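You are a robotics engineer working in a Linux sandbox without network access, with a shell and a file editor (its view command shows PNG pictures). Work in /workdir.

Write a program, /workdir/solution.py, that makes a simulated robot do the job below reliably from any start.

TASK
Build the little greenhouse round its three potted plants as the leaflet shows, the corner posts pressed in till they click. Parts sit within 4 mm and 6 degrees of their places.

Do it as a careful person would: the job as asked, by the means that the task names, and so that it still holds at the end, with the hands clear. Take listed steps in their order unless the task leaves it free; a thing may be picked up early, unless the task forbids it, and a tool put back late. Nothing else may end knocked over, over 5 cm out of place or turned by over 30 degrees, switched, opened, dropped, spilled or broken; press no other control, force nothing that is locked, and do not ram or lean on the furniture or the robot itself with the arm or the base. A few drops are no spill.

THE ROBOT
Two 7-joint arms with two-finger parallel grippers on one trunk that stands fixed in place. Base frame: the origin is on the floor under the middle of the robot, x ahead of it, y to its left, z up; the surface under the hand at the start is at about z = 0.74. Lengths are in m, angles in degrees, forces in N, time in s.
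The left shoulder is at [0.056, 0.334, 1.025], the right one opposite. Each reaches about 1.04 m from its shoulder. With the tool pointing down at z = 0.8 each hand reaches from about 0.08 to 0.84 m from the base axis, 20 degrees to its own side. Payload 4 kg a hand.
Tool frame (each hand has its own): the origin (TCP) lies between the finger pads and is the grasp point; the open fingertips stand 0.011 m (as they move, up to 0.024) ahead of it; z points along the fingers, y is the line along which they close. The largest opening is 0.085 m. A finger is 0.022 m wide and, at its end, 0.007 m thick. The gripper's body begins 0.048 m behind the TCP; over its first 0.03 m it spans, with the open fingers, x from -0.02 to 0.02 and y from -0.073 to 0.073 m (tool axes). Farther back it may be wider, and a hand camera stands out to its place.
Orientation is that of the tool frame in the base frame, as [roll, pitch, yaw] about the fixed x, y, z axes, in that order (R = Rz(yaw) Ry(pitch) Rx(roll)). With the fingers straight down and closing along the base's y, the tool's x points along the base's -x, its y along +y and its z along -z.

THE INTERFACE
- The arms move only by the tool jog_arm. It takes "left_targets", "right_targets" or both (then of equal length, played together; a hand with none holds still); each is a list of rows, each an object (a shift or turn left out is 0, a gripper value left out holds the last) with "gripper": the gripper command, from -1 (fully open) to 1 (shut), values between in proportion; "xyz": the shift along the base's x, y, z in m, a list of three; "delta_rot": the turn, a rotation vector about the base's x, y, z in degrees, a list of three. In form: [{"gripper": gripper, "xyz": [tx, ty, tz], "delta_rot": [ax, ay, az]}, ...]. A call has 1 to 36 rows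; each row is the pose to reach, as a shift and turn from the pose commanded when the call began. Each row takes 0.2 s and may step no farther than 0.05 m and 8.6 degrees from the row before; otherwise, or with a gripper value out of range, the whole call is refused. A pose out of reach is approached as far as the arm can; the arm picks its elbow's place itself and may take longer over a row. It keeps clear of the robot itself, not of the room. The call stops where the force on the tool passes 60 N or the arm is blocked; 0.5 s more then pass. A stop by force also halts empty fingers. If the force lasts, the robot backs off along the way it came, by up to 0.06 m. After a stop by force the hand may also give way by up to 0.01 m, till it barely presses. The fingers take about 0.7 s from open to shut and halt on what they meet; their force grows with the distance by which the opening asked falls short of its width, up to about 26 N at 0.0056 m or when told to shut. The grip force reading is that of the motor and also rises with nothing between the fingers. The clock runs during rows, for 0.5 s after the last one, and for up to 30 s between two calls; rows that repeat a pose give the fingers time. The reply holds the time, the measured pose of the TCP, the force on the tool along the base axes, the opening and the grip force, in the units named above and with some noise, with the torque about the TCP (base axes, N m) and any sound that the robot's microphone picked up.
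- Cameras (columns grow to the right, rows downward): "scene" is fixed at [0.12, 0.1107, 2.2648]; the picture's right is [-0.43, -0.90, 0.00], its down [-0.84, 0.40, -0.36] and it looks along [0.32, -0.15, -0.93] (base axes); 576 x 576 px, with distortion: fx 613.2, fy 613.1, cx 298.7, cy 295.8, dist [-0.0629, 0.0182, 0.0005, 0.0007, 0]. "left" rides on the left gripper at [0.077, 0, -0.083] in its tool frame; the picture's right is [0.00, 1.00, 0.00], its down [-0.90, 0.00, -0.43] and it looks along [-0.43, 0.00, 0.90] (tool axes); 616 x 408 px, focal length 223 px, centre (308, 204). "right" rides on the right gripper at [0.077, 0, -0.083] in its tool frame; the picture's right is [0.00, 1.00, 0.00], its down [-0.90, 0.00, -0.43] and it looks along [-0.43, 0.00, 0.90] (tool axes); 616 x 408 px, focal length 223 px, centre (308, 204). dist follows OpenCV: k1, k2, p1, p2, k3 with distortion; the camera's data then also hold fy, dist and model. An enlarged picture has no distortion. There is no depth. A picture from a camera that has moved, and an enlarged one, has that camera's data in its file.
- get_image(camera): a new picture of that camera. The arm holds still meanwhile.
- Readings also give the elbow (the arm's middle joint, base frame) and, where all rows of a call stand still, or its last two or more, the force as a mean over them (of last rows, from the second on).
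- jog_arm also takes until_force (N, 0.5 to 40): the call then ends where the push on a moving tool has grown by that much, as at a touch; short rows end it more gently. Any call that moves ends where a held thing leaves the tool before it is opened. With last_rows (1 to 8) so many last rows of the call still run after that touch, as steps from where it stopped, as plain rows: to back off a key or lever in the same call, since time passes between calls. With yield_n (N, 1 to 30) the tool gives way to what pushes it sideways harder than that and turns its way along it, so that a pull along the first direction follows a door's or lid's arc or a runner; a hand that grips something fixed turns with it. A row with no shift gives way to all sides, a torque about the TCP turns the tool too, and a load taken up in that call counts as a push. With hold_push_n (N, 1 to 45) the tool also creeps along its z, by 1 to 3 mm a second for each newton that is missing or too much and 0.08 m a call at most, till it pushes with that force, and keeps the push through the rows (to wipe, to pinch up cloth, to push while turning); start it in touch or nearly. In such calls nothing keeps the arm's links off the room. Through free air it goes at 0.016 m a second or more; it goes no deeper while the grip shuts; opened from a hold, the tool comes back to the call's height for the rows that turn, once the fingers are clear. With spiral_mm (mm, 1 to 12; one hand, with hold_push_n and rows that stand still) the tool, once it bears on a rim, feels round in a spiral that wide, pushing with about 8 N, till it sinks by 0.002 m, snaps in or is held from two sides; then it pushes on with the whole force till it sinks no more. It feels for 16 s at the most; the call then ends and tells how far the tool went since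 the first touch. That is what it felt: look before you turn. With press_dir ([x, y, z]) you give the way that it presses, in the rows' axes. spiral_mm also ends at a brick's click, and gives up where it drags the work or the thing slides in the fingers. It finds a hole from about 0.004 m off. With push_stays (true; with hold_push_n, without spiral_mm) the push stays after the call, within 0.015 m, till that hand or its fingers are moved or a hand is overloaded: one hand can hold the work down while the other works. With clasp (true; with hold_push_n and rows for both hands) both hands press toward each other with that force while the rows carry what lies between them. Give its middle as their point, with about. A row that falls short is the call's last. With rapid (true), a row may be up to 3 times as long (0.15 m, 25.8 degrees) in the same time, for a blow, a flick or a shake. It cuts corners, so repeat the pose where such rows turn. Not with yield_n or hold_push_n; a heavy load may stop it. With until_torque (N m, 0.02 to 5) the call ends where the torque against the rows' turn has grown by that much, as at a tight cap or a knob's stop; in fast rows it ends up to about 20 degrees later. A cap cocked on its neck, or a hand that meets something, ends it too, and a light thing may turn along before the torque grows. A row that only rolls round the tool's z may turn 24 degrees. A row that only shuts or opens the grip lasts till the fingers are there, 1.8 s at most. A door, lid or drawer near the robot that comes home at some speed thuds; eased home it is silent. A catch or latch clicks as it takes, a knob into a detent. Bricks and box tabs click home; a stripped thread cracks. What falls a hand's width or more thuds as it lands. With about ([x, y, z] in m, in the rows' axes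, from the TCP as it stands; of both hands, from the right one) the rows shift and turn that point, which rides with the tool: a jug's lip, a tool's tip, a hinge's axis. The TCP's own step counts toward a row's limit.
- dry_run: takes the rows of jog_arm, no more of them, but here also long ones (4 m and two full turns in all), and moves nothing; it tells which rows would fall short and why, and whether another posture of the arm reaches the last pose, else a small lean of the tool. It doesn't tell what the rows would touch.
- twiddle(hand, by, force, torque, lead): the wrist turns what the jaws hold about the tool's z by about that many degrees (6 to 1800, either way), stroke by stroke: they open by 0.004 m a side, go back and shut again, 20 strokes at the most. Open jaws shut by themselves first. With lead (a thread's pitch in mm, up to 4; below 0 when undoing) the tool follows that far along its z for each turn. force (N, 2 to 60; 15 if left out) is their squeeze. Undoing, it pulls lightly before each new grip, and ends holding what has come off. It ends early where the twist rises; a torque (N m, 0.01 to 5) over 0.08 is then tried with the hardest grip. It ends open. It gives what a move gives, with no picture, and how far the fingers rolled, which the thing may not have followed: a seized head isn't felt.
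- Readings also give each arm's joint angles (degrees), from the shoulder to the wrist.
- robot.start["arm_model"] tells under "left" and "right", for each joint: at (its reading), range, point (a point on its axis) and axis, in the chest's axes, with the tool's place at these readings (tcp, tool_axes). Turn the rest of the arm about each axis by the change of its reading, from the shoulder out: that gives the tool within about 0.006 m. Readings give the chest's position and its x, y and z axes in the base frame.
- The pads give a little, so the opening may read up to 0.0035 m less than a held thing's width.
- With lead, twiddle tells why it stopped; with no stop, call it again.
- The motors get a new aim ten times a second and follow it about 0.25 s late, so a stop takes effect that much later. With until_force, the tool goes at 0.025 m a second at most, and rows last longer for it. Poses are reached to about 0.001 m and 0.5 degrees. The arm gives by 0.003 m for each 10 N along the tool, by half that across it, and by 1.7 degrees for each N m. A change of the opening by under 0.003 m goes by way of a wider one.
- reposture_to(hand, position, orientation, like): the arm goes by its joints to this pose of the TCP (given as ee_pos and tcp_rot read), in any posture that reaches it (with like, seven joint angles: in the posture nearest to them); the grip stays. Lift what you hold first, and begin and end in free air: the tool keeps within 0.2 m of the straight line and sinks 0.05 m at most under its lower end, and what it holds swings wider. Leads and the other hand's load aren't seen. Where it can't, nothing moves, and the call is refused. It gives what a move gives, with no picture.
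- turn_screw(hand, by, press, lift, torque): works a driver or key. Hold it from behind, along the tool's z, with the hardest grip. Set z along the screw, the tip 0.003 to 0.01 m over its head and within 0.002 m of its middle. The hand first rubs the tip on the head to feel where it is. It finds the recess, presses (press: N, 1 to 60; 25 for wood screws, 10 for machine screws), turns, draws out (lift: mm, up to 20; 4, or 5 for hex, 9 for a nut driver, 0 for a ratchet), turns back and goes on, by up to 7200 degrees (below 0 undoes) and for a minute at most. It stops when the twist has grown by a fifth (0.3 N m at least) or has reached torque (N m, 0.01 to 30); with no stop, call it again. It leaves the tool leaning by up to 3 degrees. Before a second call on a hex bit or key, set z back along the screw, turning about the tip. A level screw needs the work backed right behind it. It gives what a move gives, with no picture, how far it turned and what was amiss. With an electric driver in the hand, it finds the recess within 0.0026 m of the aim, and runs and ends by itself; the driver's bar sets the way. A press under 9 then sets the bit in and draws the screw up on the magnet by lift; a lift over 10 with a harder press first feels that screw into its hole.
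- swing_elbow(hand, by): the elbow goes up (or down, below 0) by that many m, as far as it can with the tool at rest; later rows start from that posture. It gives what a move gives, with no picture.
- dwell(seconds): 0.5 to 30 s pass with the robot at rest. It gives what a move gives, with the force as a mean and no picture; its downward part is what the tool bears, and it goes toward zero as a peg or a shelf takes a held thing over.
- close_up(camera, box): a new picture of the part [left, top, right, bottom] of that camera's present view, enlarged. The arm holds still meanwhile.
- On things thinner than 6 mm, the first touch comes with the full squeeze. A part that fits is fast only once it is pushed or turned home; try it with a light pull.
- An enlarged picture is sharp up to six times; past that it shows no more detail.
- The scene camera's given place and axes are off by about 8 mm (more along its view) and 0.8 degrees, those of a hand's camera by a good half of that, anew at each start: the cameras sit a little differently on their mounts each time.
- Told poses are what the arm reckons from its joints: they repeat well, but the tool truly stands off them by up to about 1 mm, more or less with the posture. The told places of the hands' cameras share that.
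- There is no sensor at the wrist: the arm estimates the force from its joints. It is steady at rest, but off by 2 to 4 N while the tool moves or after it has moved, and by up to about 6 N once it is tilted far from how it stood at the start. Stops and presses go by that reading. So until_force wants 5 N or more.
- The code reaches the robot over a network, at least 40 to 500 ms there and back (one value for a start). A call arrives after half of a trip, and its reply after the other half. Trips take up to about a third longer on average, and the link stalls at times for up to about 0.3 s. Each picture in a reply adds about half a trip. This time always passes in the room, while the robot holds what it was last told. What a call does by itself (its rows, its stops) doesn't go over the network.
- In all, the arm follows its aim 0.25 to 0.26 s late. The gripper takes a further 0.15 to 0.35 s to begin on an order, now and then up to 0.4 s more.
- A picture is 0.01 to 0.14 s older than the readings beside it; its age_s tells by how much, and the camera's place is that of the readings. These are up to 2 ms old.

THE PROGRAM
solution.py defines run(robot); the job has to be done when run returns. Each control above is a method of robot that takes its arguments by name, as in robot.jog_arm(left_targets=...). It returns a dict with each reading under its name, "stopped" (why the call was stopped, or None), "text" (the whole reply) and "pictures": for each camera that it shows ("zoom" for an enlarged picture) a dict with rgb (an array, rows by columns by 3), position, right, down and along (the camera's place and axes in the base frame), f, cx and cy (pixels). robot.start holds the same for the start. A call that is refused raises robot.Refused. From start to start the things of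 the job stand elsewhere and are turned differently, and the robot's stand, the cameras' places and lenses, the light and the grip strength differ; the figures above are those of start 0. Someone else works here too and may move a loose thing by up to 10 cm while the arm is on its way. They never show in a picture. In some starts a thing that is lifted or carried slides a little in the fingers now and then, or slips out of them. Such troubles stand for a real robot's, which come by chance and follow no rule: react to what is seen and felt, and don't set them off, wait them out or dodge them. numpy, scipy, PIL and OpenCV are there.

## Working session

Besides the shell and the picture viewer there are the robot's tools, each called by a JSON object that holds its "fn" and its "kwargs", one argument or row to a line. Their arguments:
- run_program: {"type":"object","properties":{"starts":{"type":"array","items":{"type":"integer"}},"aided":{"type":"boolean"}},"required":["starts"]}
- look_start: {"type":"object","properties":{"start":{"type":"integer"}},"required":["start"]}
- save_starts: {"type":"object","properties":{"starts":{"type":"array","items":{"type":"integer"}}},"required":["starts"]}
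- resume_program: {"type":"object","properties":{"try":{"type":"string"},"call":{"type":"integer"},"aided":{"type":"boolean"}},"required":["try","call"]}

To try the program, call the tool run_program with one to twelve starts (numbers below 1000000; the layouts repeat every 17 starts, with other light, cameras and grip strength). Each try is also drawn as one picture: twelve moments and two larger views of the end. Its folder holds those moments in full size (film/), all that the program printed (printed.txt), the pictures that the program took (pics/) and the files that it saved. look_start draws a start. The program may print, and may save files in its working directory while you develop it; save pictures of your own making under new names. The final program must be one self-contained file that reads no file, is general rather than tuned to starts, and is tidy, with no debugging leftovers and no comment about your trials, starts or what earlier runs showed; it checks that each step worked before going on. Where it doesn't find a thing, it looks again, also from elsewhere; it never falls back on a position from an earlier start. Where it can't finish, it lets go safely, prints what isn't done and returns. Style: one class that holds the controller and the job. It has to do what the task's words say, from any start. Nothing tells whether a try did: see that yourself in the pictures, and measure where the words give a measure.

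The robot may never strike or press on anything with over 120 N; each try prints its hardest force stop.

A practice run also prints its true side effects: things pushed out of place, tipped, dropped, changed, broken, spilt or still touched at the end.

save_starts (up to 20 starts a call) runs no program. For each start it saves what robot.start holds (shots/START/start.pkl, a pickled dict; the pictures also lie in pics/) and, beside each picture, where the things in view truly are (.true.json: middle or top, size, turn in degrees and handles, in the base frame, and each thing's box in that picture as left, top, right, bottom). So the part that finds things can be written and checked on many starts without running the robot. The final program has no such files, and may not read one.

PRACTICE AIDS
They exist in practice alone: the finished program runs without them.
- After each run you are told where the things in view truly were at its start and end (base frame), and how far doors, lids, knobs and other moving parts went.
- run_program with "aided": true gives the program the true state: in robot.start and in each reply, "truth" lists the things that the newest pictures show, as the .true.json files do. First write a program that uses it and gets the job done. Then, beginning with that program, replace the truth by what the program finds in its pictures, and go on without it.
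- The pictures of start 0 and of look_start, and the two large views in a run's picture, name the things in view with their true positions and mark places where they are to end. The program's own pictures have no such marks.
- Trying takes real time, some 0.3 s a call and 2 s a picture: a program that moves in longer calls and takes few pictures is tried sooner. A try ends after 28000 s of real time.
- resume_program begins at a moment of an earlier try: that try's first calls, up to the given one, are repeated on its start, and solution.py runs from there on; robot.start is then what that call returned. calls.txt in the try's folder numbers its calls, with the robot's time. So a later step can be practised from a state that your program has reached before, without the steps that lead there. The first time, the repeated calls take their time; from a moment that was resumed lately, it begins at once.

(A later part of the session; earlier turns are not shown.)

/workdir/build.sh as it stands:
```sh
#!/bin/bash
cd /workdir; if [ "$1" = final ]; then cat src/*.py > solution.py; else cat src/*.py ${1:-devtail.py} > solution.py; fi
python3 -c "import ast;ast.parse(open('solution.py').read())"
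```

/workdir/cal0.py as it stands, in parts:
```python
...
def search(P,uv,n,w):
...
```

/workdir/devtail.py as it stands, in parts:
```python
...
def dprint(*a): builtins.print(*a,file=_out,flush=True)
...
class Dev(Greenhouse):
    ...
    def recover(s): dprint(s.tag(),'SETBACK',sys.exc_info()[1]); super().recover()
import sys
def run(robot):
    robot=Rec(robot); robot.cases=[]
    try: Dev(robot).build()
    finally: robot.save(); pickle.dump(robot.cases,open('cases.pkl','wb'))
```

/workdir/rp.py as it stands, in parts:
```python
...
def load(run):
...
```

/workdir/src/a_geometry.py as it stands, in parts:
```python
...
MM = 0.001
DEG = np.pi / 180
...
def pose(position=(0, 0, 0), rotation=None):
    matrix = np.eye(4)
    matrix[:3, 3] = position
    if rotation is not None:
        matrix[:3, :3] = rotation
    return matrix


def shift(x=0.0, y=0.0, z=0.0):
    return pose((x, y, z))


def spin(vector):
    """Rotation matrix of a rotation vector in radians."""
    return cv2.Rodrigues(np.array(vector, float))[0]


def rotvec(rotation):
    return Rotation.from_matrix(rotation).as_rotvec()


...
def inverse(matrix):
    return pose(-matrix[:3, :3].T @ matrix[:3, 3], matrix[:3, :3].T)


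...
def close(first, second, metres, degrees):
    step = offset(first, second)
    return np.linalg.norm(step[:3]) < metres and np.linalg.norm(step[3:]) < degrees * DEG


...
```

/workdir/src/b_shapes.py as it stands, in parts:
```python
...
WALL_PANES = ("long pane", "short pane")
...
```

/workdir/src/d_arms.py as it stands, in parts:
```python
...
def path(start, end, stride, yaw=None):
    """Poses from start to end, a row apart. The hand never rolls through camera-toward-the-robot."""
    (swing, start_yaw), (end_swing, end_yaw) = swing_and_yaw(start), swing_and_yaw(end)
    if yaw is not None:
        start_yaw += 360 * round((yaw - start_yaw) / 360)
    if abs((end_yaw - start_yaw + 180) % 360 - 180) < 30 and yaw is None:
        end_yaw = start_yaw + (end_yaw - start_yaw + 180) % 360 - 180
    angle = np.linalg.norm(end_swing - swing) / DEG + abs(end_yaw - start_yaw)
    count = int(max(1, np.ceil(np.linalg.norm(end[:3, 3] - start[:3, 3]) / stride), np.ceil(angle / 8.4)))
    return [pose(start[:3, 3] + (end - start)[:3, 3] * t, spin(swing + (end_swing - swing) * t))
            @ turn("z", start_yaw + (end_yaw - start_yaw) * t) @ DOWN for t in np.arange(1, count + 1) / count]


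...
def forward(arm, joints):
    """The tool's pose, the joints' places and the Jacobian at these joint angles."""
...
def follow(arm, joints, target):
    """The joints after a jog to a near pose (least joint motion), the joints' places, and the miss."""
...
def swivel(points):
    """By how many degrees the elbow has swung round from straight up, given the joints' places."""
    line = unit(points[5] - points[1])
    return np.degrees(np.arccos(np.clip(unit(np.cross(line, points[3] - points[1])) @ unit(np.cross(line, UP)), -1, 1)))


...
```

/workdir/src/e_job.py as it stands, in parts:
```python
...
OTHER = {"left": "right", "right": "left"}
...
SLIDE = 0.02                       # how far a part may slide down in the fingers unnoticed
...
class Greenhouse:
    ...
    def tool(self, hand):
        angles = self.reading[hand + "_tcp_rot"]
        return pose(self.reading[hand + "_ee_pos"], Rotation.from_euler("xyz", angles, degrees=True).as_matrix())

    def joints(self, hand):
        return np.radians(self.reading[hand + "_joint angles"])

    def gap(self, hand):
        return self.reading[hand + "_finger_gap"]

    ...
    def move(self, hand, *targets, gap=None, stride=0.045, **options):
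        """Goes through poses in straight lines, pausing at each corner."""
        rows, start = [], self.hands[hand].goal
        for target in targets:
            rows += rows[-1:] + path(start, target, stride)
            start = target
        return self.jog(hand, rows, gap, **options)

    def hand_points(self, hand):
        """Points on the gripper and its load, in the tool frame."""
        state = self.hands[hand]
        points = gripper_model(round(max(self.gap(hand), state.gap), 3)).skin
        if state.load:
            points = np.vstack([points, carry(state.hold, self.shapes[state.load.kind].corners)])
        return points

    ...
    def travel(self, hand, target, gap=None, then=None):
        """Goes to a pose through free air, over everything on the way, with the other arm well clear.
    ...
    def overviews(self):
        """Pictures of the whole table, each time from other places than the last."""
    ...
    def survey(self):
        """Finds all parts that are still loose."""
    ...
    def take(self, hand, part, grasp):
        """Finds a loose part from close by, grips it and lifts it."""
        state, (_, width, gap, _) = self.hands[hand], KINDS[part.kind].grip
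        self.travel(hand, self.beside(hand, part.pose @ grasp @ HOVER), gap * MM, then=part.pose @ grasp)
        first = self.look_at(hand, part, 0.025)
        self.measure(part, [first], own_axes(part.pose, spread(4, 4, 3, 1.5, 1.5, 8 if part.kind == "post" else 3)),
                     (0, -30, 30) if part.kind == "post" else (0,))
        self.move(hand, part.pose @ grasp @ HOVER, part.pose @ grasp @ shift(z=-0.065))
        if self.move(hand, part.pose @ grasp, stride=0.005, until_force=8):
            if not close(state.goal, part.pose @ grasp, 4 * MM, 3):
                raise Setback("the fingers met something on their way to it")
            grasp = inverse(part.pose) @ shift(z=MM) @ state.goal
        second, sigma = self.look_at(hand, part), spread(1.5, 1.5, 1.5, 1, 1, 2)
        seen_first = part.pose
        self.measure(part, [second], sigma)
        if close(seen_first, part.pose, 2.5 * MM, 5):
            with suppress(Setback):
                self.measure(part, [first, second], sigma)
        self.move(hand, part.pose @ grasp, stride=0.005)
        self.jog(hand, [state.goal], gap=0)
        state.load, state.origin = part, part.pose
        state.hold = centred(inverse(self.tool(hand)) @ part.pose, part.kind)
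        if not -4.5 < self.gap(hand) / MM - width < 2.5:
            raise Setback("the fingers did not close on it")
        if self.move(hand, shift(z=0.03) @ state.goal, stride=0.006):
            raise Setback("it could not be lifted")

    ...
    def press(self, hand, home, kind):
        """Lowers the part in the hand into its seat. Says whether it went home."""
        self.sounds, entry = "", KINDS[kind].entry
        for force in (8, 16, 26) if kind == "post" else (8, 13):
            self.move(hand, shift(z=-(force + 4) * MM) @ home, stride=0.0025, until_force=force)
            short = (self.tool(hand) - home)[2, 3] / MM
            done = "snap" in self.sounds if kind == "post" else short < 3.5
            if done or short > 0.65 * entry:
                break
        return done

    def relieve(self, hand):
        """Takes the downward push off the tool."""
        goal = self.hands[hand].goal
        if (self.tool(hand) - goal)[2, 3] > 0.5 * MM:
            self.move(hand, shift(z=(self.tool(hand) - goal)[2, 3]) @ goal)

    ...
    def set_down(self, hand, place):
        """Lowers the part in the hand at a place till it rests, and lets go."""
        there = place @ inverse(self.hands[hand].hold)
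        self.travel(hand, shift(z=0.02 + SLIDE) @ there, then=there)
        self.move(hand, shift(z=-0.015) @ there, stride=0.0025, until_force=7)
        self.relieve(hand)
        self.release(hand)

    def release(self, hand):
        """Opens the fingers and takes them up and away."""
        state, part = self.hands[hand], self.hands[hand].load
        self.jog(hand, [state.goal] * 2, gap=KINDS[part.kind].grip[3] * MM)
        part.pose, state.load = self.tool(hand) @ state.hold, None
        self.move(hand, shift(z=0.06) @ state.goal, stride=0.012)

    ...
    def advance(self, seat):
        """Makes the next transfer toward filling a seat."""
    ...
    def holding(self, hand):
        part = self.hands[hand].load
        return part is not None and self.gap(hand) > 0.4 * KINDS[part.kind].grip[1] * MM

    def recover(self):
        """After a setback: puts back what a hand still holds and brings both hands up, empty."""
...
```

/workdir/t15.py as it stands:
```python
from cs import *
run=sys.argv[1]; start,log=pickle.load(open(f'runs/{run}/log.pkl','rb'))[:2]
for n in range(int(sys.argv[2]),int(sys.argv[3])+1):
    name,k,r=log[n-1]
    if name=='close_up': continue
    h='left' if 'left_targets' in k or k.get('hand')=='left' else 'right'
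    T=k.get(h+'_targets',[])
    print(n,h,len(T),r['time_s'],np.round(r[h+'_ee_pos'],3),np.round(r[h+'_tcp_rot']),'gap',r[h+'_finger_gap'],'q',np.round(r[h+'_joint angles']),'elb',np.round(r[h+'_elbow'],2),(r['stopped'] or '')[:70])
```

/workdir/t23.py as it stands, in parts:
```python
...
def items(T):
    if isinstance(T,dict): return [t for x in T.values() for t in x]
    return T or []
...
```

```bash
cd /workdir && python3 - <<'E'
import pickle,numpy as np
np.set_printoptions(precision=3,suppress=True,linewidth=200)
st,log=pickle.load(open('runs/013_start64/log.pkl','rb'))
for i in (135,141,145,146,147,148,150,160,180,200,222,224,232):
    n,k,r=log[i]
    if n!='close_up': print(i+1,n,list(k)[:1],r['right_ee_pos'],np.round(r['right_joint angles']),r['right_elbow'],'L',r['left_ee_pos'],r['left_elbow'])
E
grep "wall -" runs/013_start64/dev.txt; echo; python3 t15.py 013_start62 77 81 | cut -c1-220; echo;  python3 t15.py 013_start66 113 117 | cut -c1-220; sed -n '/#111 t=178/,/SETBACK/p' runs/013_start66/dev.txt | cut -c1-150;  sed -n '/#137 t=220/,/SETBACK/p' runs/013_start42/dev.txt | grep -v jog_arm| cut -c1-130
```

```text
136 jog_arm ['right_targets'] [0.5455, -0.0351, 0.8864] [  22.   47.  -31.   72.   36.   71. -118.] [0.3468, -0.2201, 1.3121] L [0.3298, 0.5999, 1.0801] [0.0519, 0.454, 1.427]
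142 jog_arm ['left_targets'] [0.5455, -0.0352, 0.8864] [  22.   47.  -31.   72.   36.   71. -118.] [0.3471, -0.2189, 1.3119] L [0.681, 0.3586, 0.8468] [0.3561, 0.468, 1.29]
146 jog_arm ['left_targets'] [0.5455, -0.0352, 0.8863] [  22.   47.  -31.   72.   36.   71. -118.] [0.3471, -0.2189, 1.3119] L [0.6812, 0.3596, 0.8471] [0.3569, 0.467, 1.289]
147 jog_arm ['left_targets'] [0.5455, -0.0352, 0.8863] [  22.   47.  -31.   72.   36.   71. -118.] [0.3471, -0.2189, 1.3119] L [0.6818, 0.3593, 0.8765] [0.348, 0.4679, 1.299]
148 jog_arm ['right_targets'] [0.4186, -0.3898, 1.0805] [-66.  32. -93.  91.  33.  90. -27.] [0.1382, -0.5351, 1.3842] L [0.6816, 0.3597, 0.8764] [0.348, 0.4679, 1.299]
149 jog_arm ['left_targets'] [0.4194, -0.3897, 1.0806] [-65.  32. -92.  91.  33.  91. -27.] [0.1409, -0.5349, 1.3829] L [0.6295, -0.0643, 0.8856] [0.3851, 0.186, 1.2499]
161 jog_arm ['left_targets'] [0.4191, -0.3891, 1.0809] [-65.  32. -92.  91.  33.  91. -27.] [0.141, -0.5351, 1.384] L [0.628, -0.0659, 0.9051] [0.382, 0.1839, 1.2538]
181 jog_arm ['left_targets'] [0.4193, -0.3892, 1.0809] [-65.  32. -92.  91.  33.  91. -27.] [0.1409, -0.535, 1.3831] L [0.6271, 0.1349, 0.9042] [0.353, 0.3372, 1.3271]
201 jog_arm ['left_targets'] [0.4193, -0.3892, 1.081] [-65.  32. -92.  91.  33.  91. -27.] [0.141, -0.535, 1.3839] L [0.5182, -0.0649, 0.9044] [0.3341, 0.2049, 1.3179]
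223 reposture_to ['hand'] [0.4194, -0.3892, 1.081] [-65.  32. -92.  91.  32.  90. -27.] [0.141, -0.534, 1.384] L [0.5001, 0.2768, 0.978] [0.2139, 0.327, 1.416]
225 jog_arm ['left_targets'] [0.4193, -0.3893, 1.081] [-65.  32. -92.  91.  32.  90. -27.] [0.14, -0.5339, 1.384] L [0.4971, 0.4191, 0.9238] [0.245, 0.4017, 1.3961]
233 jog_arm ['left_targets'] [0.4194, -0.3892, 1.081] [-65.  32. -92.  91.  32.  90. -27.] [0.14, -0.534, 1.3838] L [0.5284, 0.3988, 0.8547] [0.294, 0.4059, 1.366]
#4 t=8 survey wall -0.5899999999999999

77 right 6 152.6 [ 0.429 -0.382  0.802] [179. -10. -96.] gap 0.0452 q [   2.   32.    3.  118.   16.   32. -110.] elb [ 0.28 -0.33  1.38] 
78 left 13 156.4 [0.33 0.6  1.08] [-180.   -0.    0.] gap 0.0853 q [-68.  11. -28.  89.   5.  81.  40.] elb [0.08 0.41 1.44] 
79 right 19 161.0 [0.43  0.13  0.812] [180.  -9. -52.] gap 0.0452 q [  49.   54.  -14.   68.   22.   65. -120.] elb [ 0.29 -0.08  1.27] 
80 right 23 163.5 [0.43  0.129 0.799] [179.  -9. -52.] gap 0.0452 q [  49.   55.  -14.   68.   22.   63. -120.] elb [ 0.29 -0.08  1.27] stopped in row 9 (right hand): the force on the tool changed by as muc
81 right 2 164.9 [0.43  0.129 0.799] [179.  -9. -52.] gap 0.06 q [  49.   55.  -14.   68.   22.   63. -120.] elb [ 0.29 -0.08  1.27] 

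113 right 1 182.7 [ 0.508 -0.304  0.881] [180. -12. -30.] gap 0.0663 q [  8.  25.  -1. 111.  14.  36. -50.] elb [ 0.23 -0.31  1.41] 
115 right 3 184.2 [ 0.531 -0.282  0.849] [180. -12. -30.] gap 0.0663 q [ 10.  31.  -0. 107.  14.  34. -52.] elb [ 0.27 -0.3   1.39] 
116 right 13 186.8 [ 0.537 -0.286  0.81 ] [-180.  -12.  -30.] gap 0.0663 q [ 10.  36.   1. 108.  15.  28. -52.] elb [ 0.3  -0.29  1.37] stopped in row 10 (right hand): the force on the tool changed by as mu
117 left 6 188.7 [0.638 0.081 0.956] [180. -12.  60.] gap 0.0603 q [ 35.  48.  15.  51.   0.  81. -85.] elb [0.32 0.15 1.3 ] 
#111 t=178 potted golden sedum: right cost 0.4 lean 12 yaw -30>60 from [ 540.5 -288.8  746.9] 
  take #114 n1 q 0.96 step [ 0.  -0.1  1.5  0.3  0.3  0. ] err [-0.3  0.  -0.9] yaw 0.0 tilt 0.4/0 track [0. 0. 0. 0. 0. 0.]
  #116 t=186.8 jog_arm ["stopped in row 10 (right hand): the force on the tool changed by as much as was asked; the commanded pose now lies on the row
#116 t=187 SETBACK the fingers met something on their way to it
#137 t=220 far right post: left cost 5.1 lean 37 yaw 0>0 from [783.4 190.  766. ] 
  take #141 n1 q 0.83 step [-0.5 -0.5 -0.9  0.   0.1  0.1] err [-0.3 -0.5  0.3] yaw 0.1 tilt 0.2/0 track [0. 0. 0. 0. 0. 0.]
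  take #145 n1 q 0.44 step [-0.1 -0.  -0.1 -0.1  0.   0.5] err [-0.3 -0.5  0.2] yaw 0.6 tilt 0.2/0 track [0. 0. 0. 0. 0. 0.]
  take #145 n2 q 0.65 step [ 0.   0.1  0.   0.1  0.  -0.5] err [-0.3 -0.4  0.2] yaw 0.1 tilt 0.2/0 track [0. 0. 0. 0. 0. 0.]
    site q 0.95 [ 0.1  0.1  0.  -0.  -0.  -0. ]
  aim #151 n1 q 0.73 step [-1.5 -0.2 -1.1  0.2  1.   0. ] err [-1.5 -0.2 -1. ] yaw 0.1 tilt 0.9/0 track [0. 0. 0. 0. 0. 0.] qs [34
    site q 0.91 [-0.2 -0.  -0.1 -0.   0.  -0.1]
  aim #154 n1 q 0.76 step [-0.  -0.  -0.1 -0.   0.  -0. ] err [-1.1 -0.  -1.2] yaw -0.0 tilt 0.3/1 track [0. 0. 0. 0. 0. 0.] qs [3
    rest [-1.1 -0.6 11.5] F [-0.3, 1.2, 2.0]  FAILED
    site q 0.85 [-0.1 -0.2 -0.1 -0.   0.  -0.1]
  aim #159 n1 q 0.76 step [ 0.1 -0.1 -0.4 -0.1 -0.  -0. ] err [-1.6 -0.4 -1.7] yaw -0.1 tilt 0.4/1 track [0. 0. 0. 0. 0. 0.] qs [3
    site q 0.99 [-0.2 -0.1 -0.1 -0.   0.  -0.1]
  aim #162 n1 q 0.81 step [-0.1 -0.1  0.4 -0.1  0.  -0. ] err [-0.7  0.3 -1. ] yaw -0.0 tilt 0.4/0 track [0. 0. 0. 0. 0. 0.] qs [3
    rest [-0.2  0.1 10.6] F [0.6, 0.5, 1.0]  FAILED
    site q 0.92 [-0.  -0.3 -0.1 -0.  -0.  -0.1]
  aim #167 n1 q 0.72 step [ 0.   0.   0.2 -0.   0.  -0. ] err [-1.2 -0.3 -1. ] yaw 0.0 tilt 0.0/1 track [0. 0. 0. 0. 0. 0.] qs [35
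    rest [-0.1  0.3 10.4] F [0.4, 1.2, 1.2]  FAILED
#170 t=266 SETBACK it did not go into its seat
```

```bash
cd /workdir && cat > t27.py <<'E'
# predicted against real elbow after long jogs
from cs import *
np.set_printoptions(precision=2,suppress=True,linewidth=200)
R=[]
for d in sorted(glob.glob('runs/01[123]_*')):
    start,log=pickle.load(open(d+'/log.pkl','rb')); g=Greenhouse(Record(start=start))
    wall=float(re.search(r'wall (\S+)',open(d+'/dev.txt').read())[1])
    for i,(n,k,r) in enumerate(log):
        if not isinstance(r,dict) or 'left_ee_pos' not in r: continue
        if n=='jog_arm':
            h='left' if 'left_targets' in k else 'right'; T=k[h+'_targets']
            if len(T)>4 and not r['stopped'] and 'until_force' not in k:
                t0=g.tool(h); q0=q=g.joints(h); arm=g.hands[h].arm; s0=swivel(forward(arm,q)[1])
                rows=[pose(t0[:3,3]+t['xyz'],spin(np.array(t['delta_rot'])*DEG)@t0[:3,:3]) for t in T]
                for row in rows: q,P,_=follow(arm,q,row)
                g.reading=r; Pa=forward(arm,g.joints(h))[1]
                R.append(dict(run=d[5:],call=i+1,hand=h,n=len(T),s0=s0,sp=swivel(P),sa=swivel(Pa),dy=Pa[3,1]-P[3,1],gap=r[h+'_elbow'][1]-wall,pgap=P[3,1]-wall,pos=r[h+'_ee_pos'],q0=q0,rows=rows,qa=g.joints(h),arm=arm,other=r[OTHER[h]+'_elbow']))
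        g.reading=r
pickle.dump(R,open('v/elb.pkl','wb'))
for h in ('left','right'):
    e=np.array([abs(r['dy']) for r in R if r['hand']==h]); print(h,len(e),np.percentile(e,[50,90,99,100])*1000)
for r in sorted([r for r in R if r['hand']=='right'],key=lambda r:r['gap'])[:22]: print(r['run'],r['call'],r['n'],f"swivel {r['s0']:.0f} -> pred {r['sp']:.0f} real {r['sa']:.0f} gap pred {r['pgap']*1000:.0f} real {r['gap']*1000:.0f}",r['pos'],np.degrees(r['qa']).round())
E
python3 t27.py; python3 - <<'E'
import pickle
st,log=pickle.load(open('/workdir/runs/013_start62/log.pkl','rb'))
for i in (78,79,80): print(log[i][2]['right_wrist_force'],log[i][2]['right_finger_gap'])
E
```

```text
left 1621 [  0.94   3.97  44.36 105.48]
right 986 [  1.     3.55  48.62 109.98]
012_start47 148 9 swivel 23 -> pred 18 real 46 gap pred 163 real 53 [0.4186, -0.3839, 1.0801] [-65.  32. -92.  91.  32.  90. -27.]
013_start64 148 9 swivel 24 -> pred 19 real 47 gap pred 163 real 55 [0.4186, -0.3898, 1.0805] [-66.  32. -93.  91.  33.  90. -27.]
013_start43 87 9 swivel 11 -> pred 29 real 29 gap pred 102 real 101 [0.488, -0.4229, 0.8803] [-53.  37. -49. 104.  22.  48.  57.]
011_start49 341 5 swivel 10 -> pred 17 real 18 gap pred 106 real 105 [0.704, -0.2559, 0.8763] [-14.  59. -19.  53. -15.  73.  99.]
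013_start53 112 13 swivel 13 -> pred 35 real 34 gap pred 106 real 108 [0.4109, -0.3191, 0.8813] [-51.  35. -62. 116.  26.  48.  66.]
013_start43 96 6 swivel 26 -> pred 27 real 26 gap pred 110 real 110 [0.4711, -0.3917, 0.8143] [-45.  40. -41. 113.  27.  34.  50.]
013_start67 343 8 swivel 1 -> pred 8 real 10 gap pred 120 real 115 [0.7399, -0.2829, 0.8744] [-12.  63. -10.  42. -22.  78.  99.]
012_start39 67 12 swivel 4 -> pred 18 real 18 gap pred 115 real 116 [0.5003, -0.3148, 0.9247] [-24.  29. -33.  98.  12.  58.  78.]
013_start53 121 6 swivel 29 -> pred 31 real 31 gap pred 121 real 119 [0.3827, -0.3, 0.8151] [-43.  39. -52. 126.  35.  33.  57.]
011_start50 339 8 swivel 1 -> pred 9 real 11 gap pred 125 real 120 [0.7394, -0.282, 0.8735] [-12.  63. -10.  42. -22.  78.  99.]
011_start49 340 21 swivel 1 -> pred 9 real 10 gap pred 125 real 121 [0.6492, -0.2499, 0.9046] [-14.  47. -12.  71. -24.  65.  68.]
013_start66 373 7 swivel 1 -> pred 9 real 11 gap pred 134 real 129 [0.7047, -0.2555, 0.873] [-11.  58. -11.  53. -22.  74. 103.]
011_start48 331 19 swivel 0 -> pred 8 real 8 gap pred 131 real 132 [0.7183, -0.251, 0.8739] [ -4.  41. -11.  89.  -1.  21.  17.]
013_start62 87 12 swivel 37 -> pred 17 real 17 gap pred 135 real 134 [0.419, -0.3455, 1.0797] [-51.  14. -61.  92.  12.  82. -11.]
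012_start44 543 6 swivel 22 -> pred 9 real 9 gap pred 136 real 136 [0.4216, -0.2779, 1.0436] [ 62.  -8.  45. 116.  14.  51. -23.]
012_start44 621 6 swivel 31 -> pred 13 real 10 gap pred 120 real 136 [0.4424, -0.3278, 1.0449] [ 66.  -8.  60. 114.  12.  50. -11.]
011_start48 31 6 swivel 0 -> pred 1 real 1 gap pred 138 real 138 [0.4242, -0.2804, 1.0557] [ 18.  -5.   7. 113.   5.  52. -14.]
011_start49 350 6 swivel 17 -> pred 17 real 17 gap pred 139 real 139 [0.7347, -0.2075, 0.8169] [ -8.  67. -17.  46. -16.  70.  97.]
013_start66 371 6 swivel 12 -> pred 18 real 19 gap pred 144 real 140 [0.5, -0.2409, 0.9461] [-17.  29. -37.  95.  14.  61.  67.]
012_start41 67 12 swivel 11 -> pred 34 real 33 gap pred 142 real 144 [0.5002, -0.3299, 0.9255] [-38.  37. -56.  97.  28.  63.  65.]
013_start67 352 6 swivel 11 -> pred 11 real 11 gap pred 146 real 146 [0.7732, -0.2346, 0.8183] [ -7.  71. -10.  33. -21.  77.  95.]
011_start48 90 12 swivel 14 -> pred 3 real 2 gap pred 145 real 147 [0.4203, -0.2848, 1.0803] [ -2.   8. -11.  92.   2.  81.  -8.]
[0.6, -1.6, 0.2] 0.0452
[0.1, -1.2, -0.4] 0.0452
[0.1, -0.9, -0.5] 0.06
```

```bash
cd /workdir && cat > t28.py <<'E'
from cs import *
np.set_printoptions(precision=2,suppress=True,linewidth=200)
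R=pickle.load(open('v/elb.pkl','rb'))
B=sorted(R,key=lambda r:-abs(r['dy'])); print([round(abs(r['dy'])*1000) for r in B[:70]])
for r in B[:40:2]:
    q=r['q0']; tr=[]
    for row in r['rows']: q,P,_=follow(r['arm'],q,row); tr.append(np.degrees(q))
    tr=np.array(tr)
    print(r['run'][4:],r['call'],r['hand'][0],r['n'],f"dy {r['dy']*1000:.0f} sw {r['s0']:.0f}>{r['sp']:.0f}/{r['sa']:.0f}",'q0',np.degrees(r['q0']).round().astype(int),'pred',tr[-1].round().astype(int),'real',np.degrees(r['qa']).round().astype(int),'max step',np.abs(np.diff(tr,axis=0)).max().round())
print(np.degrees(B[0]['arm'].limits).round())
E
python3 t28.py
```

```text
[110, 108, 105, 103, 94, 89, 86, 79, 73, 69, 63, 63, 59, 58, 58, 58, 57, 57, 51, 50, 50, 49, 49, 48, 48, 47, 46, 45, 45, 45, 45, 45, 45, 44, 43, 42, 42, 42, 42, 42, 41, 41, 41, 41, 41, 40, 39, 39, 39, 39, 39, 39, 38, 38, 37, 37, 37, 37, 37, 36, 36, 36, 35, 35, 35, 34, 34, 34, 34, 34]
start47 148 r 9 dy -110 sw 23>18/46 q0 [  22   48  -30   72   35   72 -118] pred [-56  15 -61  91  13  82  -6] real [-65  32 -92  91  32  90 -27] max step 15.0
start48 91 l 11 dy -105 sw 10>17/8 q0 [-72  12 -34  88   7  81  38] pred [   9   33  -31  104   35   54 -118] real [ 42  29  17 105   5  46 -91] max step 17.0
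start39 252 l 13 dy 94 sw 14>4/27 q0 [ 50  44  21  66  -9  63 -32] pred [-29  30  -6  92  -9  63 119] real [-52  37 -43  90  13  63  99] max step 13.0
start40 342 l 13 dy 86 sw 4>2/24 q0 [  33   49    6   54    6   82 -119] pred [-38  10   8  90  -1  81  47] real [-90  19 -63  88  17  84  27] max step 16.0
start35 67 r 9 dy 73 sw 9>11/5 q0 [-44  11 -35  90   6  81   8] pred [   1   24  -23  115   31   47 -105] real [ 29  22  13 116  11  41 -85] max step 14.0
start55 67 r 9 dy 63 sw 9>10/2 q0 [-45  12 -35  90   7  81   9] pred [  -2   21  -26  120   30   44 -105] real [ 26  18   8 121  14  39 -89] max step 15.0
start53 51 r 13 dy -59 sw 7>1/13 q0 [  53   56   10   52   21   83 -112] pred [-11   9   6  91  -1  81  17] real [-53  13 -46  90   9  82   6] max step 15.0
start44 447 l 7 dy 58 sw 2>6/19 q0 [ 48  -3  23 118  20  42 -37] pred [ 65  -6  99 114 -15  43  44] real [ 65 -15  90 114   3  41  26] max step 27.0
start53 335 l 15 dy 57 sw 12>6/11 q0 [  46   52   16   49   -2   87 -125] pred [-23  10  27  90  -5  81  51] real [-75  13 -38  88   9  82  36] max step 15.0
start44 435 l 8 dy 51 sw 1>4/14 q0 [15 21 -2 86 -4 70 60] pred [-24  29  -6 126 -48  38 136] real [-38  31 -25 125 -35  32 123] max step 18.0
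start44 562 l 7 dy 50 sw 2>10/21 q0 [ 49  -3  24 118  20  41 -37] pred [ 64  -8  95 114 -10  42  39] real [ 65 -16  88 114   6  41  23] max step 21.0
start64 427 r 14 dy 49 sw 5>18/10 q0 [-30   9 -23  92   3  80   6] pred [  49   47  -24   73   28   73 -139] real [  70   44   16   74    0   69 -119] max step 16.0
start43 51 r 13 dy -48 sw 8>1/11 q0 [  49   60   11   42   20   86 -106] pred [-13   9   4  91  -1  81  17] real [-49  12 -40  90   7  81   9] max step 15.0
start52 51 r 13 dy -46 sw 8>1/10 q0 [  50   60   10   43   20   86 -107] pred [-13   9   4  91  -1  81  16] real [-48  12 -40  90   8  81   8] max step 15.0
start36 366 l 8 dy -45 sw 4>24/15 q0 [ 86   4  45 110  21  48 -53] pred [ 55 -19  54 121  22  43 -12] real [ 40 -14  45 121  10  41   1] max step 16.0
start66 383 l 13 dy 45 sw 26>9/5 q0 [  45   50   34   57  -14   83 -108] pred [-14  11  39  90  -7  81  53] real [-61  11 -19  89   3  81  42] max step 16.0
start38 51 r 13 dy -45 sw 7>1/10 q0 [  49   61   10   40   20   87 -106] pred [-14   9   4  90  -1  81  18] real [-47  12 -37  89   7  81  10] max step 16.0
start50 93 l 13 dy -43 sw 8>21/8 q0 [-70  12 -30  89   6  81  39] pred [ 21  41 -31  89  38  58 -97] real [ 33  38 -11  88  24  53 -86] max step 15.0
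start44 550 l 7 dy 42 sw 0>4/12 q0 [ 0 19  2 91 -6 69 78] pred [-25  29  -7 126 -47  38 135] real [-37  31 -22 125 -37  33 125] max step 17.0
start39 66 l 13 dy 42 sw 5>5/8 q0 [  46   45    8   71   20   70 -107] pred [-27  10  22  90  -4  81  49] real [-69  12 -30  89   6  81  39] max step 15.0
[[-175.  175.]
 [-126.  126.]
 [-175.  175.]
 [   2.  145.]
 [-175.  175.]
 [-117.  117.]
 [-175.  175.]]
```

```bash
cd /workdir; grep -l swing_elbow runs/*/calls.txt | head; grep -c "leant" runs/01[123]*/dev.txt | grep -v ":0"
```

```text
runs/013_start64/dev.txt:38
```

```bash
cd /workdir && python3 - <<'E'
s=open('src/d_arms.py').read()
s=s.replace('''    count = int(max(1, np.ceil(np.linalg.norm(end[:3, 3] - start[:3, 3]) / stride), np.ceil(angle / 8.4)))
''','''    count = 1 + int(np.linalg.norm(end[:3, 3] - start[:3, 3]) / stride + angle / 8.4)    # the last joint may need both
''')
open('src/d_arms.py','w').write(s)
s=open('src/e_job.py').read()
s=s.replace('''    def hand_points(self, hand):''','''    def feel(self, hand, target, stride):
        """Goes toward a pose till the tool meets something, and says whether it did.

        The force is only an estimate, so a stop counts when it comes again at the same place.
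        """
        for _ in range(4):
            before = self.tool(hand)
            if not self.move(hand, target, stride=stride, until_force=8):
                return False
            if close(before, self.tool(hand), 2.5 * MM, 2):
                break
        return True

    def hand_points(self, hand):''')
s=s.replace('''        if self.move(hand, part.pose @ grasp, stride=0.005, until_force=8):
''','''        if self.feel(hand, part.pose @ grasp, 0.005):
''')
s=s.replace('''        if not -4.5 < self.gap(hand) / MM - width < 2.5:
''','''        if not (self.holding(hand) and -4.5 < self.gap(hand) / MM - width < 2.5):
''')
s=s.replace('''            done = "snap" in self.sounds if kind == "post" else short < 3.5
            if done or short > 0.65 * entry:
                break
        return done
''','''            done = "snap" in self.sounds if kind == "post" else short < 3.5
            if done or (force > 8 and short > 0.65 * entry):
                break
        return done
''')
s=s.replace('''        there = place @ inverse(self.hands[hand].hold)
        self.travel(hand, shift(z=0.02 + SLIDE) @ there, then=there)
        self.move(hand, shift(z=-0.015) @ there, stride=0.0025, until_force=7)
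        self.relieve(hand)
        self.release(hand)
''','''        part, there = self.hands[hand].load, place @ inverse(self.hands[hand].hold)
        self.travel(hand, shift(z=0.02 + SLIDE) @ there, then=there)
        self.feel(hand, shift(z=-0.015) @ there, 0.0025)
        self.relieve(hand)
        self.release(hand)
        part.pose = place
''')
open('src/e_job.py','w').write(s)
s=open('devtail.py').read()
tail='''
class Dropper(Dev):
    """drops every wall pane on its way, and takes the overview pictures"""
    def jog(s,hand,rows,gap=None,**o):
        k=getattr(s,'drop',None)
        if k is None or not s.hands[hand].load or len(rows)<=k: return super().jog(hand,rows,gap,**o)
        s.drop=None; st=s.hands[hand]; rows=rows[:k+4]
        T=[{"xyz":(r-st.goal)[:3,3].tolist(),"gripper":1.0 if i<k else 0.8,"delta_rot":(rotvec(r[:3,:3]@st.goal[:3,:3].T)/DEG).tolist()} for i,r in enumerate(rows)]
        s.reading=s.robot.jog_arm(**{hand+'_targets':T}); st.goal=rows[-1]; st.gap=0
        s.reading=s.robot.jog_arm(**{hand+'_targets':[{"gripper":1.0}]*3}); st.goal=s.tool(hand)
        return True
'''
open('droptail.py','w').write(s.replace("import sys\ndef run",tail+'''
    def put(s,hand,seat,place):
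        if seat.kind in WALL_PANES: s.drop=int(s.rng.choice([2,3,4,5,6,8,10,13])); dprint('DROP at row',s.drop)
        super().put(hand,seat,place)
    def build(s):
        s.rng=np.random.default_rng(int(s.robot.start['pictures']['scene']['rgb'].sum())); s.survey()
        for seat in s.seats[3:11]:
            try: s.advance(seat)
            except Setback:
                part=s.attempts[-1].part; s.attempts=[]; s.recover(); s.parts=[p for p in s.parts if p is not part]
                V=s.overviews(); s.robot.cases.append(dict(who='drop',kind=part.kind,guess=part.pose,calls=[v.call for v in V],others=[(p.kind,p.pose,p.placed) for p in s.parts],mounts={h:(x.mount,x.gain) for h,x in s.hands.items()}))
                T={tuple(t['centre']):t for v in V for t in v.truth if 'wall pane' in t['name']}
                dprint('PANES',[(t['name'][0],t['centre'],t['yaw'],t['tilt']) for t in T.values()])
import sys
def run''').replace("Dev(robot).build()","Dropper(robot).build()"))
E
./build.sh droptail.py
```

```text
(no output)
```

{"fn": "run_program", "kwargs": {
  "starts": [68,69,70,71,73,81],
  "aided": true
}}

```text
start 68: the program ran to its end; ended at 565 s after 323 calls; force stops 0; side effects: none; picture: runs/014_start68/film.png
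truly, at the start (base frame, m): potted ruby houseleek middle [0.561, -0.459, 0.773], turned -71.0 degrees; potted white ghost plant middle [0.486, -0.224, 0.783], turned -126.0 degrees; potted golden sedum middle [0.528, -0.099, 0.774], turned -64.0 degrees; long wall pane middle [0.672, 0.286, 0.795], turned -90.0 degrees; long wall pane middle [0.722, 0.286, 0.795], turned -90.0 degrees; short wall pane middle [0.622, 0.356, 0.795], turned -90.0 degrees; short wall pane middle [0.623, 0.216, 0.795], turned -90.0 degrees; roof frame middle [0.779, -0.366, 0.771], turned -38.0 degrees; roof pane middle [0.552, 0.322, 0.766], turned -85.0 degrees; roof pane middle [0.61, -0.305, 0.766], turned -90.0 degrees; ridge cap middle [0.49, 0.053, 0.754], turned -88.0 degrees; corner post middle [0.776, 0.376, 0.809], turned -90.0 degrees; corner post middle [0.777, 0.316, 0.809], turned -90.0 degrees; corner post middle [0.777, 0.256, 0.809], turned -90.0 degrees; corner post middle [0.777, 0.196, 0.809], turned -90.0 degrees; slate base middle [0.675, -0.015, 0.756], turned -90.0 degrees
truly, at the end (base frame, m): potted ruby houseleek middle [0.561, -0.459, 0.773], turned -71.0 degrees; potted white ghost plant middle [0.486, -0.224, 0.783], turned -126.0 degrees; potted golden sedum middle [0.528, -0.099, 0.774], turned -64.0 degrees; long wall pane middle [0.731, -0.015, 0.815], turned -90.0 degrees; long wall pane middle [0.671, 0.161, 0.775], turned -87.0 degrees; short wall pane middle [0.577, 0.313, 0.774], turned -88.0 degrees; short wall pane middle [0.748, -0.025, 0.764], turned 126.0 degrees; roof frame middle [0.779, -0.366, 0.771], turned -38.0 degrees; roof pane middle [0.551, 0.322, 0.766], turned -85.0 degrees; roof pane middle [0.61, -0.305, 0.766],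 turned -90.0 degrees; ridge cap middle [0.49, 0.053, 0.754], turned -88.0 degrees; corner post middle [0.62, -0.115, 0.806], turned -90.0 degrees; corner post middle [0.73, 0.085, 0.806], turned -90.0 degrees; corner post middle [0.62, 0.085, 0.806], turned -89.0 degrees; corner post middle [0.73, -0.115, 0.806], turned -90.0 degrees; greenhouse pane board middle [0.639, 0.286, 0.755], turned -90.0 degrees

start 69: the program ran to its end; ended at 448 s after 315 calls; force stops 0; side effects: none; picture: runs/014_start69/film.png
truly, at the start (base frame, m): potted ruby houseleek middle [0.475, -0.277, 0.782], turned -129.0 degrees; potted white ghost plant middle [0.46, -0.128, 0.762], turned -142.0 degrees; potted golden sedum middle [0.53, -0.454, 0.774], turned -144.0 degrees; long wall pane middle [0.629, 0.28, 0.795], turned -90.0 degrees; long wall pane middle [0.679, 0.28, 0.795], turned -90.0 degrees; short wall pane middle [0.579, 0.35, 0.795], turned -90.0 degrees; short wall pane middle [0.579, 0.21, 0.795], turned -90.0 degrees; roof frame middle [0.694, -0.282, 0.771], turned 93.0 degrees; roof pane middle [0.515, 0.28, 0.766], turned -90.0 degrees; roof pane middle [0.448, -0.466, 0.756], turned 87.0 degrees; ridge cap middle [0.452, 0.28, 0.765], turned -90.0 degrees; corner post middle [0.733, 0.37, 0.809], turned -90.0 degrees; corner post middle [0.733, 0.31, 0.809], turned -90.0 degrees; corner post middle [0.733, 0.25, 0.809], turned -90.0 degrees; corner post middle [0.733, 0.19, 0.809], turned -90.0 degrees; greenhouse pane board middle [0.595, 0.28, 0.755], turned -90.0 degrees
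truly, at the end (base frame, m): potted ruby houseleek middle [0.475, -0.277, 0.782], turned -129.0 degrees; potted white ghost plant middle [0.46, -0.128, 0.762], turned -142.0 degrees; potted golden sedum middle [0.53, -0.454, 0.774], turned -144.0 degrees; long wall pane middle [0.673, 0.271, 0.795], turned -90.0 degrees; long wall pane middle [0.682, 0.28, 0.795], turned -90.0 degrees; short wall pane middle [0.652, 0.58, 0.741], turned 5.0 degrees; short wall pane middle [0.65, 0.1, 0.811], turned -148.0 degrees; roof frame middle [0.694, -0.282, 0.771], turned 93.0 degrees; roof pane middle [0.515, 0.28, 0.766], turned -90.0 degrees; roof pane middle [0.448, -0.466, 0.756], turned 87.0 degrees; ridge cap middle [0.452, 0.28, 0.765], turned -90.0 degrees; corner post middle [0.57, 0.085, 0.806], turned -90.0 degrees; corner post middle [0.68, 0.085, 0.806], turned -90.0 degrees; corner post middle [0.57, -0.115, 0.806], turned -90.0 degrees; corner post middle [0.68, -0.115, 0.806], turned -90.0 degrees; greenhouse pane board middle [0.596, 0.28, 0.755], turned -90.0 degrees

start 70: the program ran to its end; ended at 456 s after 326 calls; force stops 0; side effects: none; picture: runs/014_start70/film.png
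truly, at the start (base frame, m): potted ruby houseleek middle [0.362, -0.147, 0.773], turned 16.0 degrees; potted white ghost plant middle [0.446, -0.096, 0.774], turned 68.0 degrees; potted golden sedum middle [0.382, -0.3, 0.783], turned 3.0 degrees; long wall pane middle [0.576, 0.294, 0.795], turned -93.0 degrees; long wall pane middle [0.626, 0.292, 0.795], turned -93.0 degrees; short wall pane middle [0.53, 0.367, 0.795], turned -93.0 degrees; short wall pane middle [0.523, 0.227, 0.795], turned -93.0 degrees; roof frame middle [0.686, -0.388, 0.77], turned -79.0 degrees; roof pane middle [0.45, 0.337, 0.764], turned 86.0 degrees; roof pane middle [0.51, -0.305, 0.766], turned -90.0 degrees; ridge cap middle [0.349, 0.127, 0.754], turned -90.0 degrees; corner post middle [0.685, 0.379, 0.809], turned -93.0 degrees; corner post middle [0.682, 0.319, 0.809], turned -93.0 degrees; corner post middle [0.679, 0.259, 0.809], turned -93.0 degrees; corner post middle [0.676, 0.199, 0.809], turned -93.0 degrees; greenhouse pane board middle [0.543, 0.296, 0.755], turned -93.0 degrees
truly, at the end (base frame, m): potted ruby houseleek middle [0.362, -0.147, 0.773], turned 16.0 degrees; potted white ghost plant middle [0.446, -0.096, 0.774], turned 68.0 degrees; potted golden sedum middle [0.382, -0.3, 0.783], turned 3.0 degrees; long wall pane middle [0.554, 0.295, 0.807], turned -90.0 degrees; long wall pane middle [0.682, 0.272, 0.768], turned -98.0 degrees; short wall pane middle [0.527, 0.446, 0.759], turned 162.0 degrees; short wall pane middle [0.523, 0.221, 0.795], turned -93.0 degrees; roof frame middle [0.686, -0.388, 0.77], turned -79.0 degrees; roof pane middle [0.451, 0.337, 0.764], turned 86.0 degrees; roof pane middle [0.51, -0.305, 0.766], turned -90.0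 degrees; ridge cap middle [0.349, 0.127, 0.754], turned -90.0 degrees; corner post middle [0.63, 0.085, 0.806], turned -90.0 degrees; corner post middle [0.63, -0.115, 0.806], turned -90.0 degrees; corner post middle [0.52, -0.115, 0.806], turned -90.0 degrees; corner post middle [0.52, 0.085, 0.806], turned -90.0 degrees; greenhouse roof board middle [0.545, -0.305, 0.748], turned -90.0 degrees

start 71: the program ran to its end; ended at 542 s after 325 calls; force stops 0; side effects: none; picture: runs/014_start71/film.png
truly, at the start (base frame, m): potted ruby houseleek middle [0.525, -0.358, 0.773], turned -78.0 degrees; potted white ghost plant middle [0.48, 0.029, 0.774], turned -93.0 degrees; potted golden sedum middle [0.443, -0.183, 0.783], turned 104.0 degrees; long wall pane middle [0.629, 0.38, 0.795], turned -90.0 degrees; long wall pane middle [0.679, 0.38, 0.795], turned -90.0 degrees; short wall pane middle [0.579, 0.45, 0.795], turned -90.0 degrees; short wall pane middle [0.579, 0.31, 0.795], turned -90.0 degrees; roof frame middle [0.734, -0.276, 0.771], turned 169.0 degrees; roof pane middle [0.515, 0.38, 0.766], turned -90.0 degrees; roof pane middle [0.56, -0.205, 0.766], turned -90.0 degrees; ridge cap middle [0.451, 0.312, 0.765], turned -98.0 degrees; corner post middle [0.733, 0.47, 0.809], turned -90.0 degrees; corner post middle [0.733, 0.41, 0.809], turned -90.0 degrees; corner post middle [0.733, 0.35, 0.809], turned -90.0 degrees; corner post middle [0.733, 0.29, 0.809], turned -90.0 degrees; greenhouse roof board middle [0.595, -0.205, 0.748], turned -90.0 degrees
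truly, at the end (base frame, m): potted ruby houseleek middle [0.525, -0.358, 0.773], turned -78.0 degrees; potted white ghost plant middle [0.48, 0.029, 0.774], turned -93.0 degrees; potted golden sedum middle [0.443, -0.183, 0.783], turned 104.0 degrees; long wall pane middle [0.631, 0.364, 0.807], turned -93.0 degrees; long wall pane middle [0.638, 0.21, 0.79], turned -115.0 degrees; short wall pane middle [0.516, 0.522, 0.753], turned -159.0 degrees; short wall pane middle [0.583, 0.403, 0.771], turned 106.0 degrees; roof frame middle [0.734, -0.276, 0.771], turned 169.0 degrees; roof pane middle [0.512, 0.38, 0.766], turned -89.0 degrees; roof pane middle [0.56, -0.205, 0.766], turned -90.0 degrees; ridge cap middle [0.449, 0.312, 0.765], turned -97.0 degrees; corner post middle [0.68, 0.185, 0.806], turned -90.0 degrees; corner post middle [0.57, 0.185, 0.806], turned -90.0 degrees; corner post middle [0.68, -0.015, 0.806], turned -89.0 degrees; corner post middle [0.57, -0.015, 0.806], turned -89.0 degrees; greenhouse pane board middle [0.593, 0.38, 0.755], turned -90.0 degrees

start 73: the program ran to its end; ended at 438 s after 324 calls; force stops 0; side effects: none; picture: runs/014_start73/film.png
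truly, at the start (base frame, m): potted ruby houseleek middle [0.395, -0.315, 0.782], turned 17.0 degrees; potted white ghost plant middle [0.707, 0.084, 0.774], turned -55.0 degrees; potted golden sedum middle [0.416, 0.095, 0.774], turned -33.0 degrees; long wall pane middle [0.579, 0.38, 0.795], turned -90.0 degrees; long wall pane middle [0.629, 0.38, 0.795], turned -90.0 degrees; short wall pane middle [0.529, 0.45, 0.795], turned -90.0 degrees; short wall pane middle [0.529, 0.31, 0.795], turned -90.0 degrees; roof frame middle [0.635, -0.205, 0.771], turned -90.0 degrees; roof pane middle [0.465, 0.38, 0.766], turned -90.0 degrees; roof pane middle [0.514, -0.348, 0.759], turned 97.0 degrees; ridge cap middle [0.402, 0.38, 0.765], turned -90.0 degrees; corner post middle [0.683, 0.47, 0.809], turned -90.0 degrees; corner post middle [0.683, 0.41, 0.809], turned -90.0 degrees; corner post middle [0.683, 0.35, 0.809], turned -90.0 degrees; corner post middle [0.683, 0.29, 0.809], turned -90.0 degrees; greenhouse roof board middle [0.545, -0.205, 0.748], turned -90.0 degrees
truly, at the end (base frame, m): potted ruby houseleek middle [0.395, -0.315, 0.782], turned 17.0 degrees; potted white ghost plant middle [0.707, 0.084, 0.774], turned -55.0 degrees; potted golden sedum middle [0.416, 0.095, 0.774], turned -33.0 degrees; long wall pane middle [0.582, 0.378, 0.795], turned -90.0 degrees; long wall pane middle [0.681, 0.377, 0.768], turned -90.0 degrees; short wall pane middle [0.53, 0.451, 0.795], turned -90.0 degrees; short wall pane middle [0.46, 0.311, 0.764], turned 168.0 degrees; roof frame middle [0.635, -0.205, 0.771], turned -90.0 degrees; roof pane middle [0.464, 0.381, 0.766], turned -92.0 degrees; roof pane middle [0.514, -0.348, 0.759], turned 97.0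 degrees; ridge cap middle [0.401, 0.38, 0.765], turned -91.0 degrees; corner post middle [0.63, -0.015, 0.806], turned -90.0 degrees; corner post middle [0.52, 0.185, 0.806], turned -90.0 degrees; corner post middle [0.63, 0.185, 0.806], turned -90.0 degrees; corner post middle [0.52, -0.015, 0.806], turned -90.0 degrees; greenhouse roof board middle [0.545, -0.205, 0.748], turned -90.0 degrees

start 81: the program ran to its end; ended at 633 s after 355 calls; force stops 0; side effects: none; picture: runs/014_start81/film.png
truly, at the start (base frame, m): potted ruby houseleek middle [0.395, -0.374, 0.782], turned 140.0 degrees; potted white ghost plant middle [0.425, -0.068, 0.774], turned -116.0 degrees; potted golden sedum middle [0.492, -0.408, 0.774], turned -2.0 degrees; long wall pane middle [0.579, 0.33, 0.795], turned -90.0 degrees; long wall pane middle [0.629, 0.33, 0.795], turned -90.0 degrees; short wall pane middle [0.529, 0.4, 0.795], turned -90.0 degrees; short wall pane middle [0.529, 0.26, 0.795], turned -90.0 degrees; roof frame middle [0.635, -0.255, 0.771], turned -90.0 degrees; roof pane middle [0.465, 0.33, 0.766], turned -90.0 degrees; roof pane middle [0.441, -0.236, 0.758], turned 175.0 degrees; ridge cap middle [0.403, 0.106, 0.754], turned -62.0 degrees; corner post middle [0.683, 0.42, 0.809], turned -90.0 degrees; corner post middle [0.683, 0.36, 0.809], turned -90.0 degrees; corner post middle [0.683, 0.3, 0.809], turned -90.0 degrees; corner post middle [0.683, 0.24, 0.809], turned -90.0 degrees; greenhouse roof board middle [0.545, -0.255, 0.748], turned -90.0 degrees
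truly, at the end (base frame, m): potted ruby houseleek middle [0.395, -0.374, 0.782], turned 140.0 degrees; potted white ghost plant middle [0.425, -0.068, 0.774], turned -116.0 degrees; potted golden sedum middle [0.492, -0.408, 0.774], turned -2.0 degrees; long wall pane middle [0.579, 0.342, 0.795], turned -90.0 degrees; long wall pane middle [0.691, 0.338, 0.766], turned -92.0 degrees; short wall pane middle [0.517, 0.314, 0.773], turned 0.0 degrees; short wall pane middle [0.597, 0.201, 0.76], turned -90.0 degrees; roof frame middle [0.635, -0.255, 0.771], turned -90.0 degrees; roof pane middle [0.465, 0.33, 0.766], turned -90.0 degrees; roof pane middle [0.441, -0.236, 0.758], turned 175.0 degrees; ridge cap middle [0.403, 0.106, 0.754], turned -62.0 degrees; corner post middle [0.622, 0.006, 0.776], turned -144.0 degrees; corner post middle [0.63, -0.065, 0.806], turned -90.0 degrees; corner post middle [0.52, 0.135, 0.806], turned -90.0 degrees; corner post middle [0.63, 0.135, 0.806], turned -90.0 degrees; greenhouse pane board middle [0.545, 0.33, 0.755], turned -90.0 degrees
```

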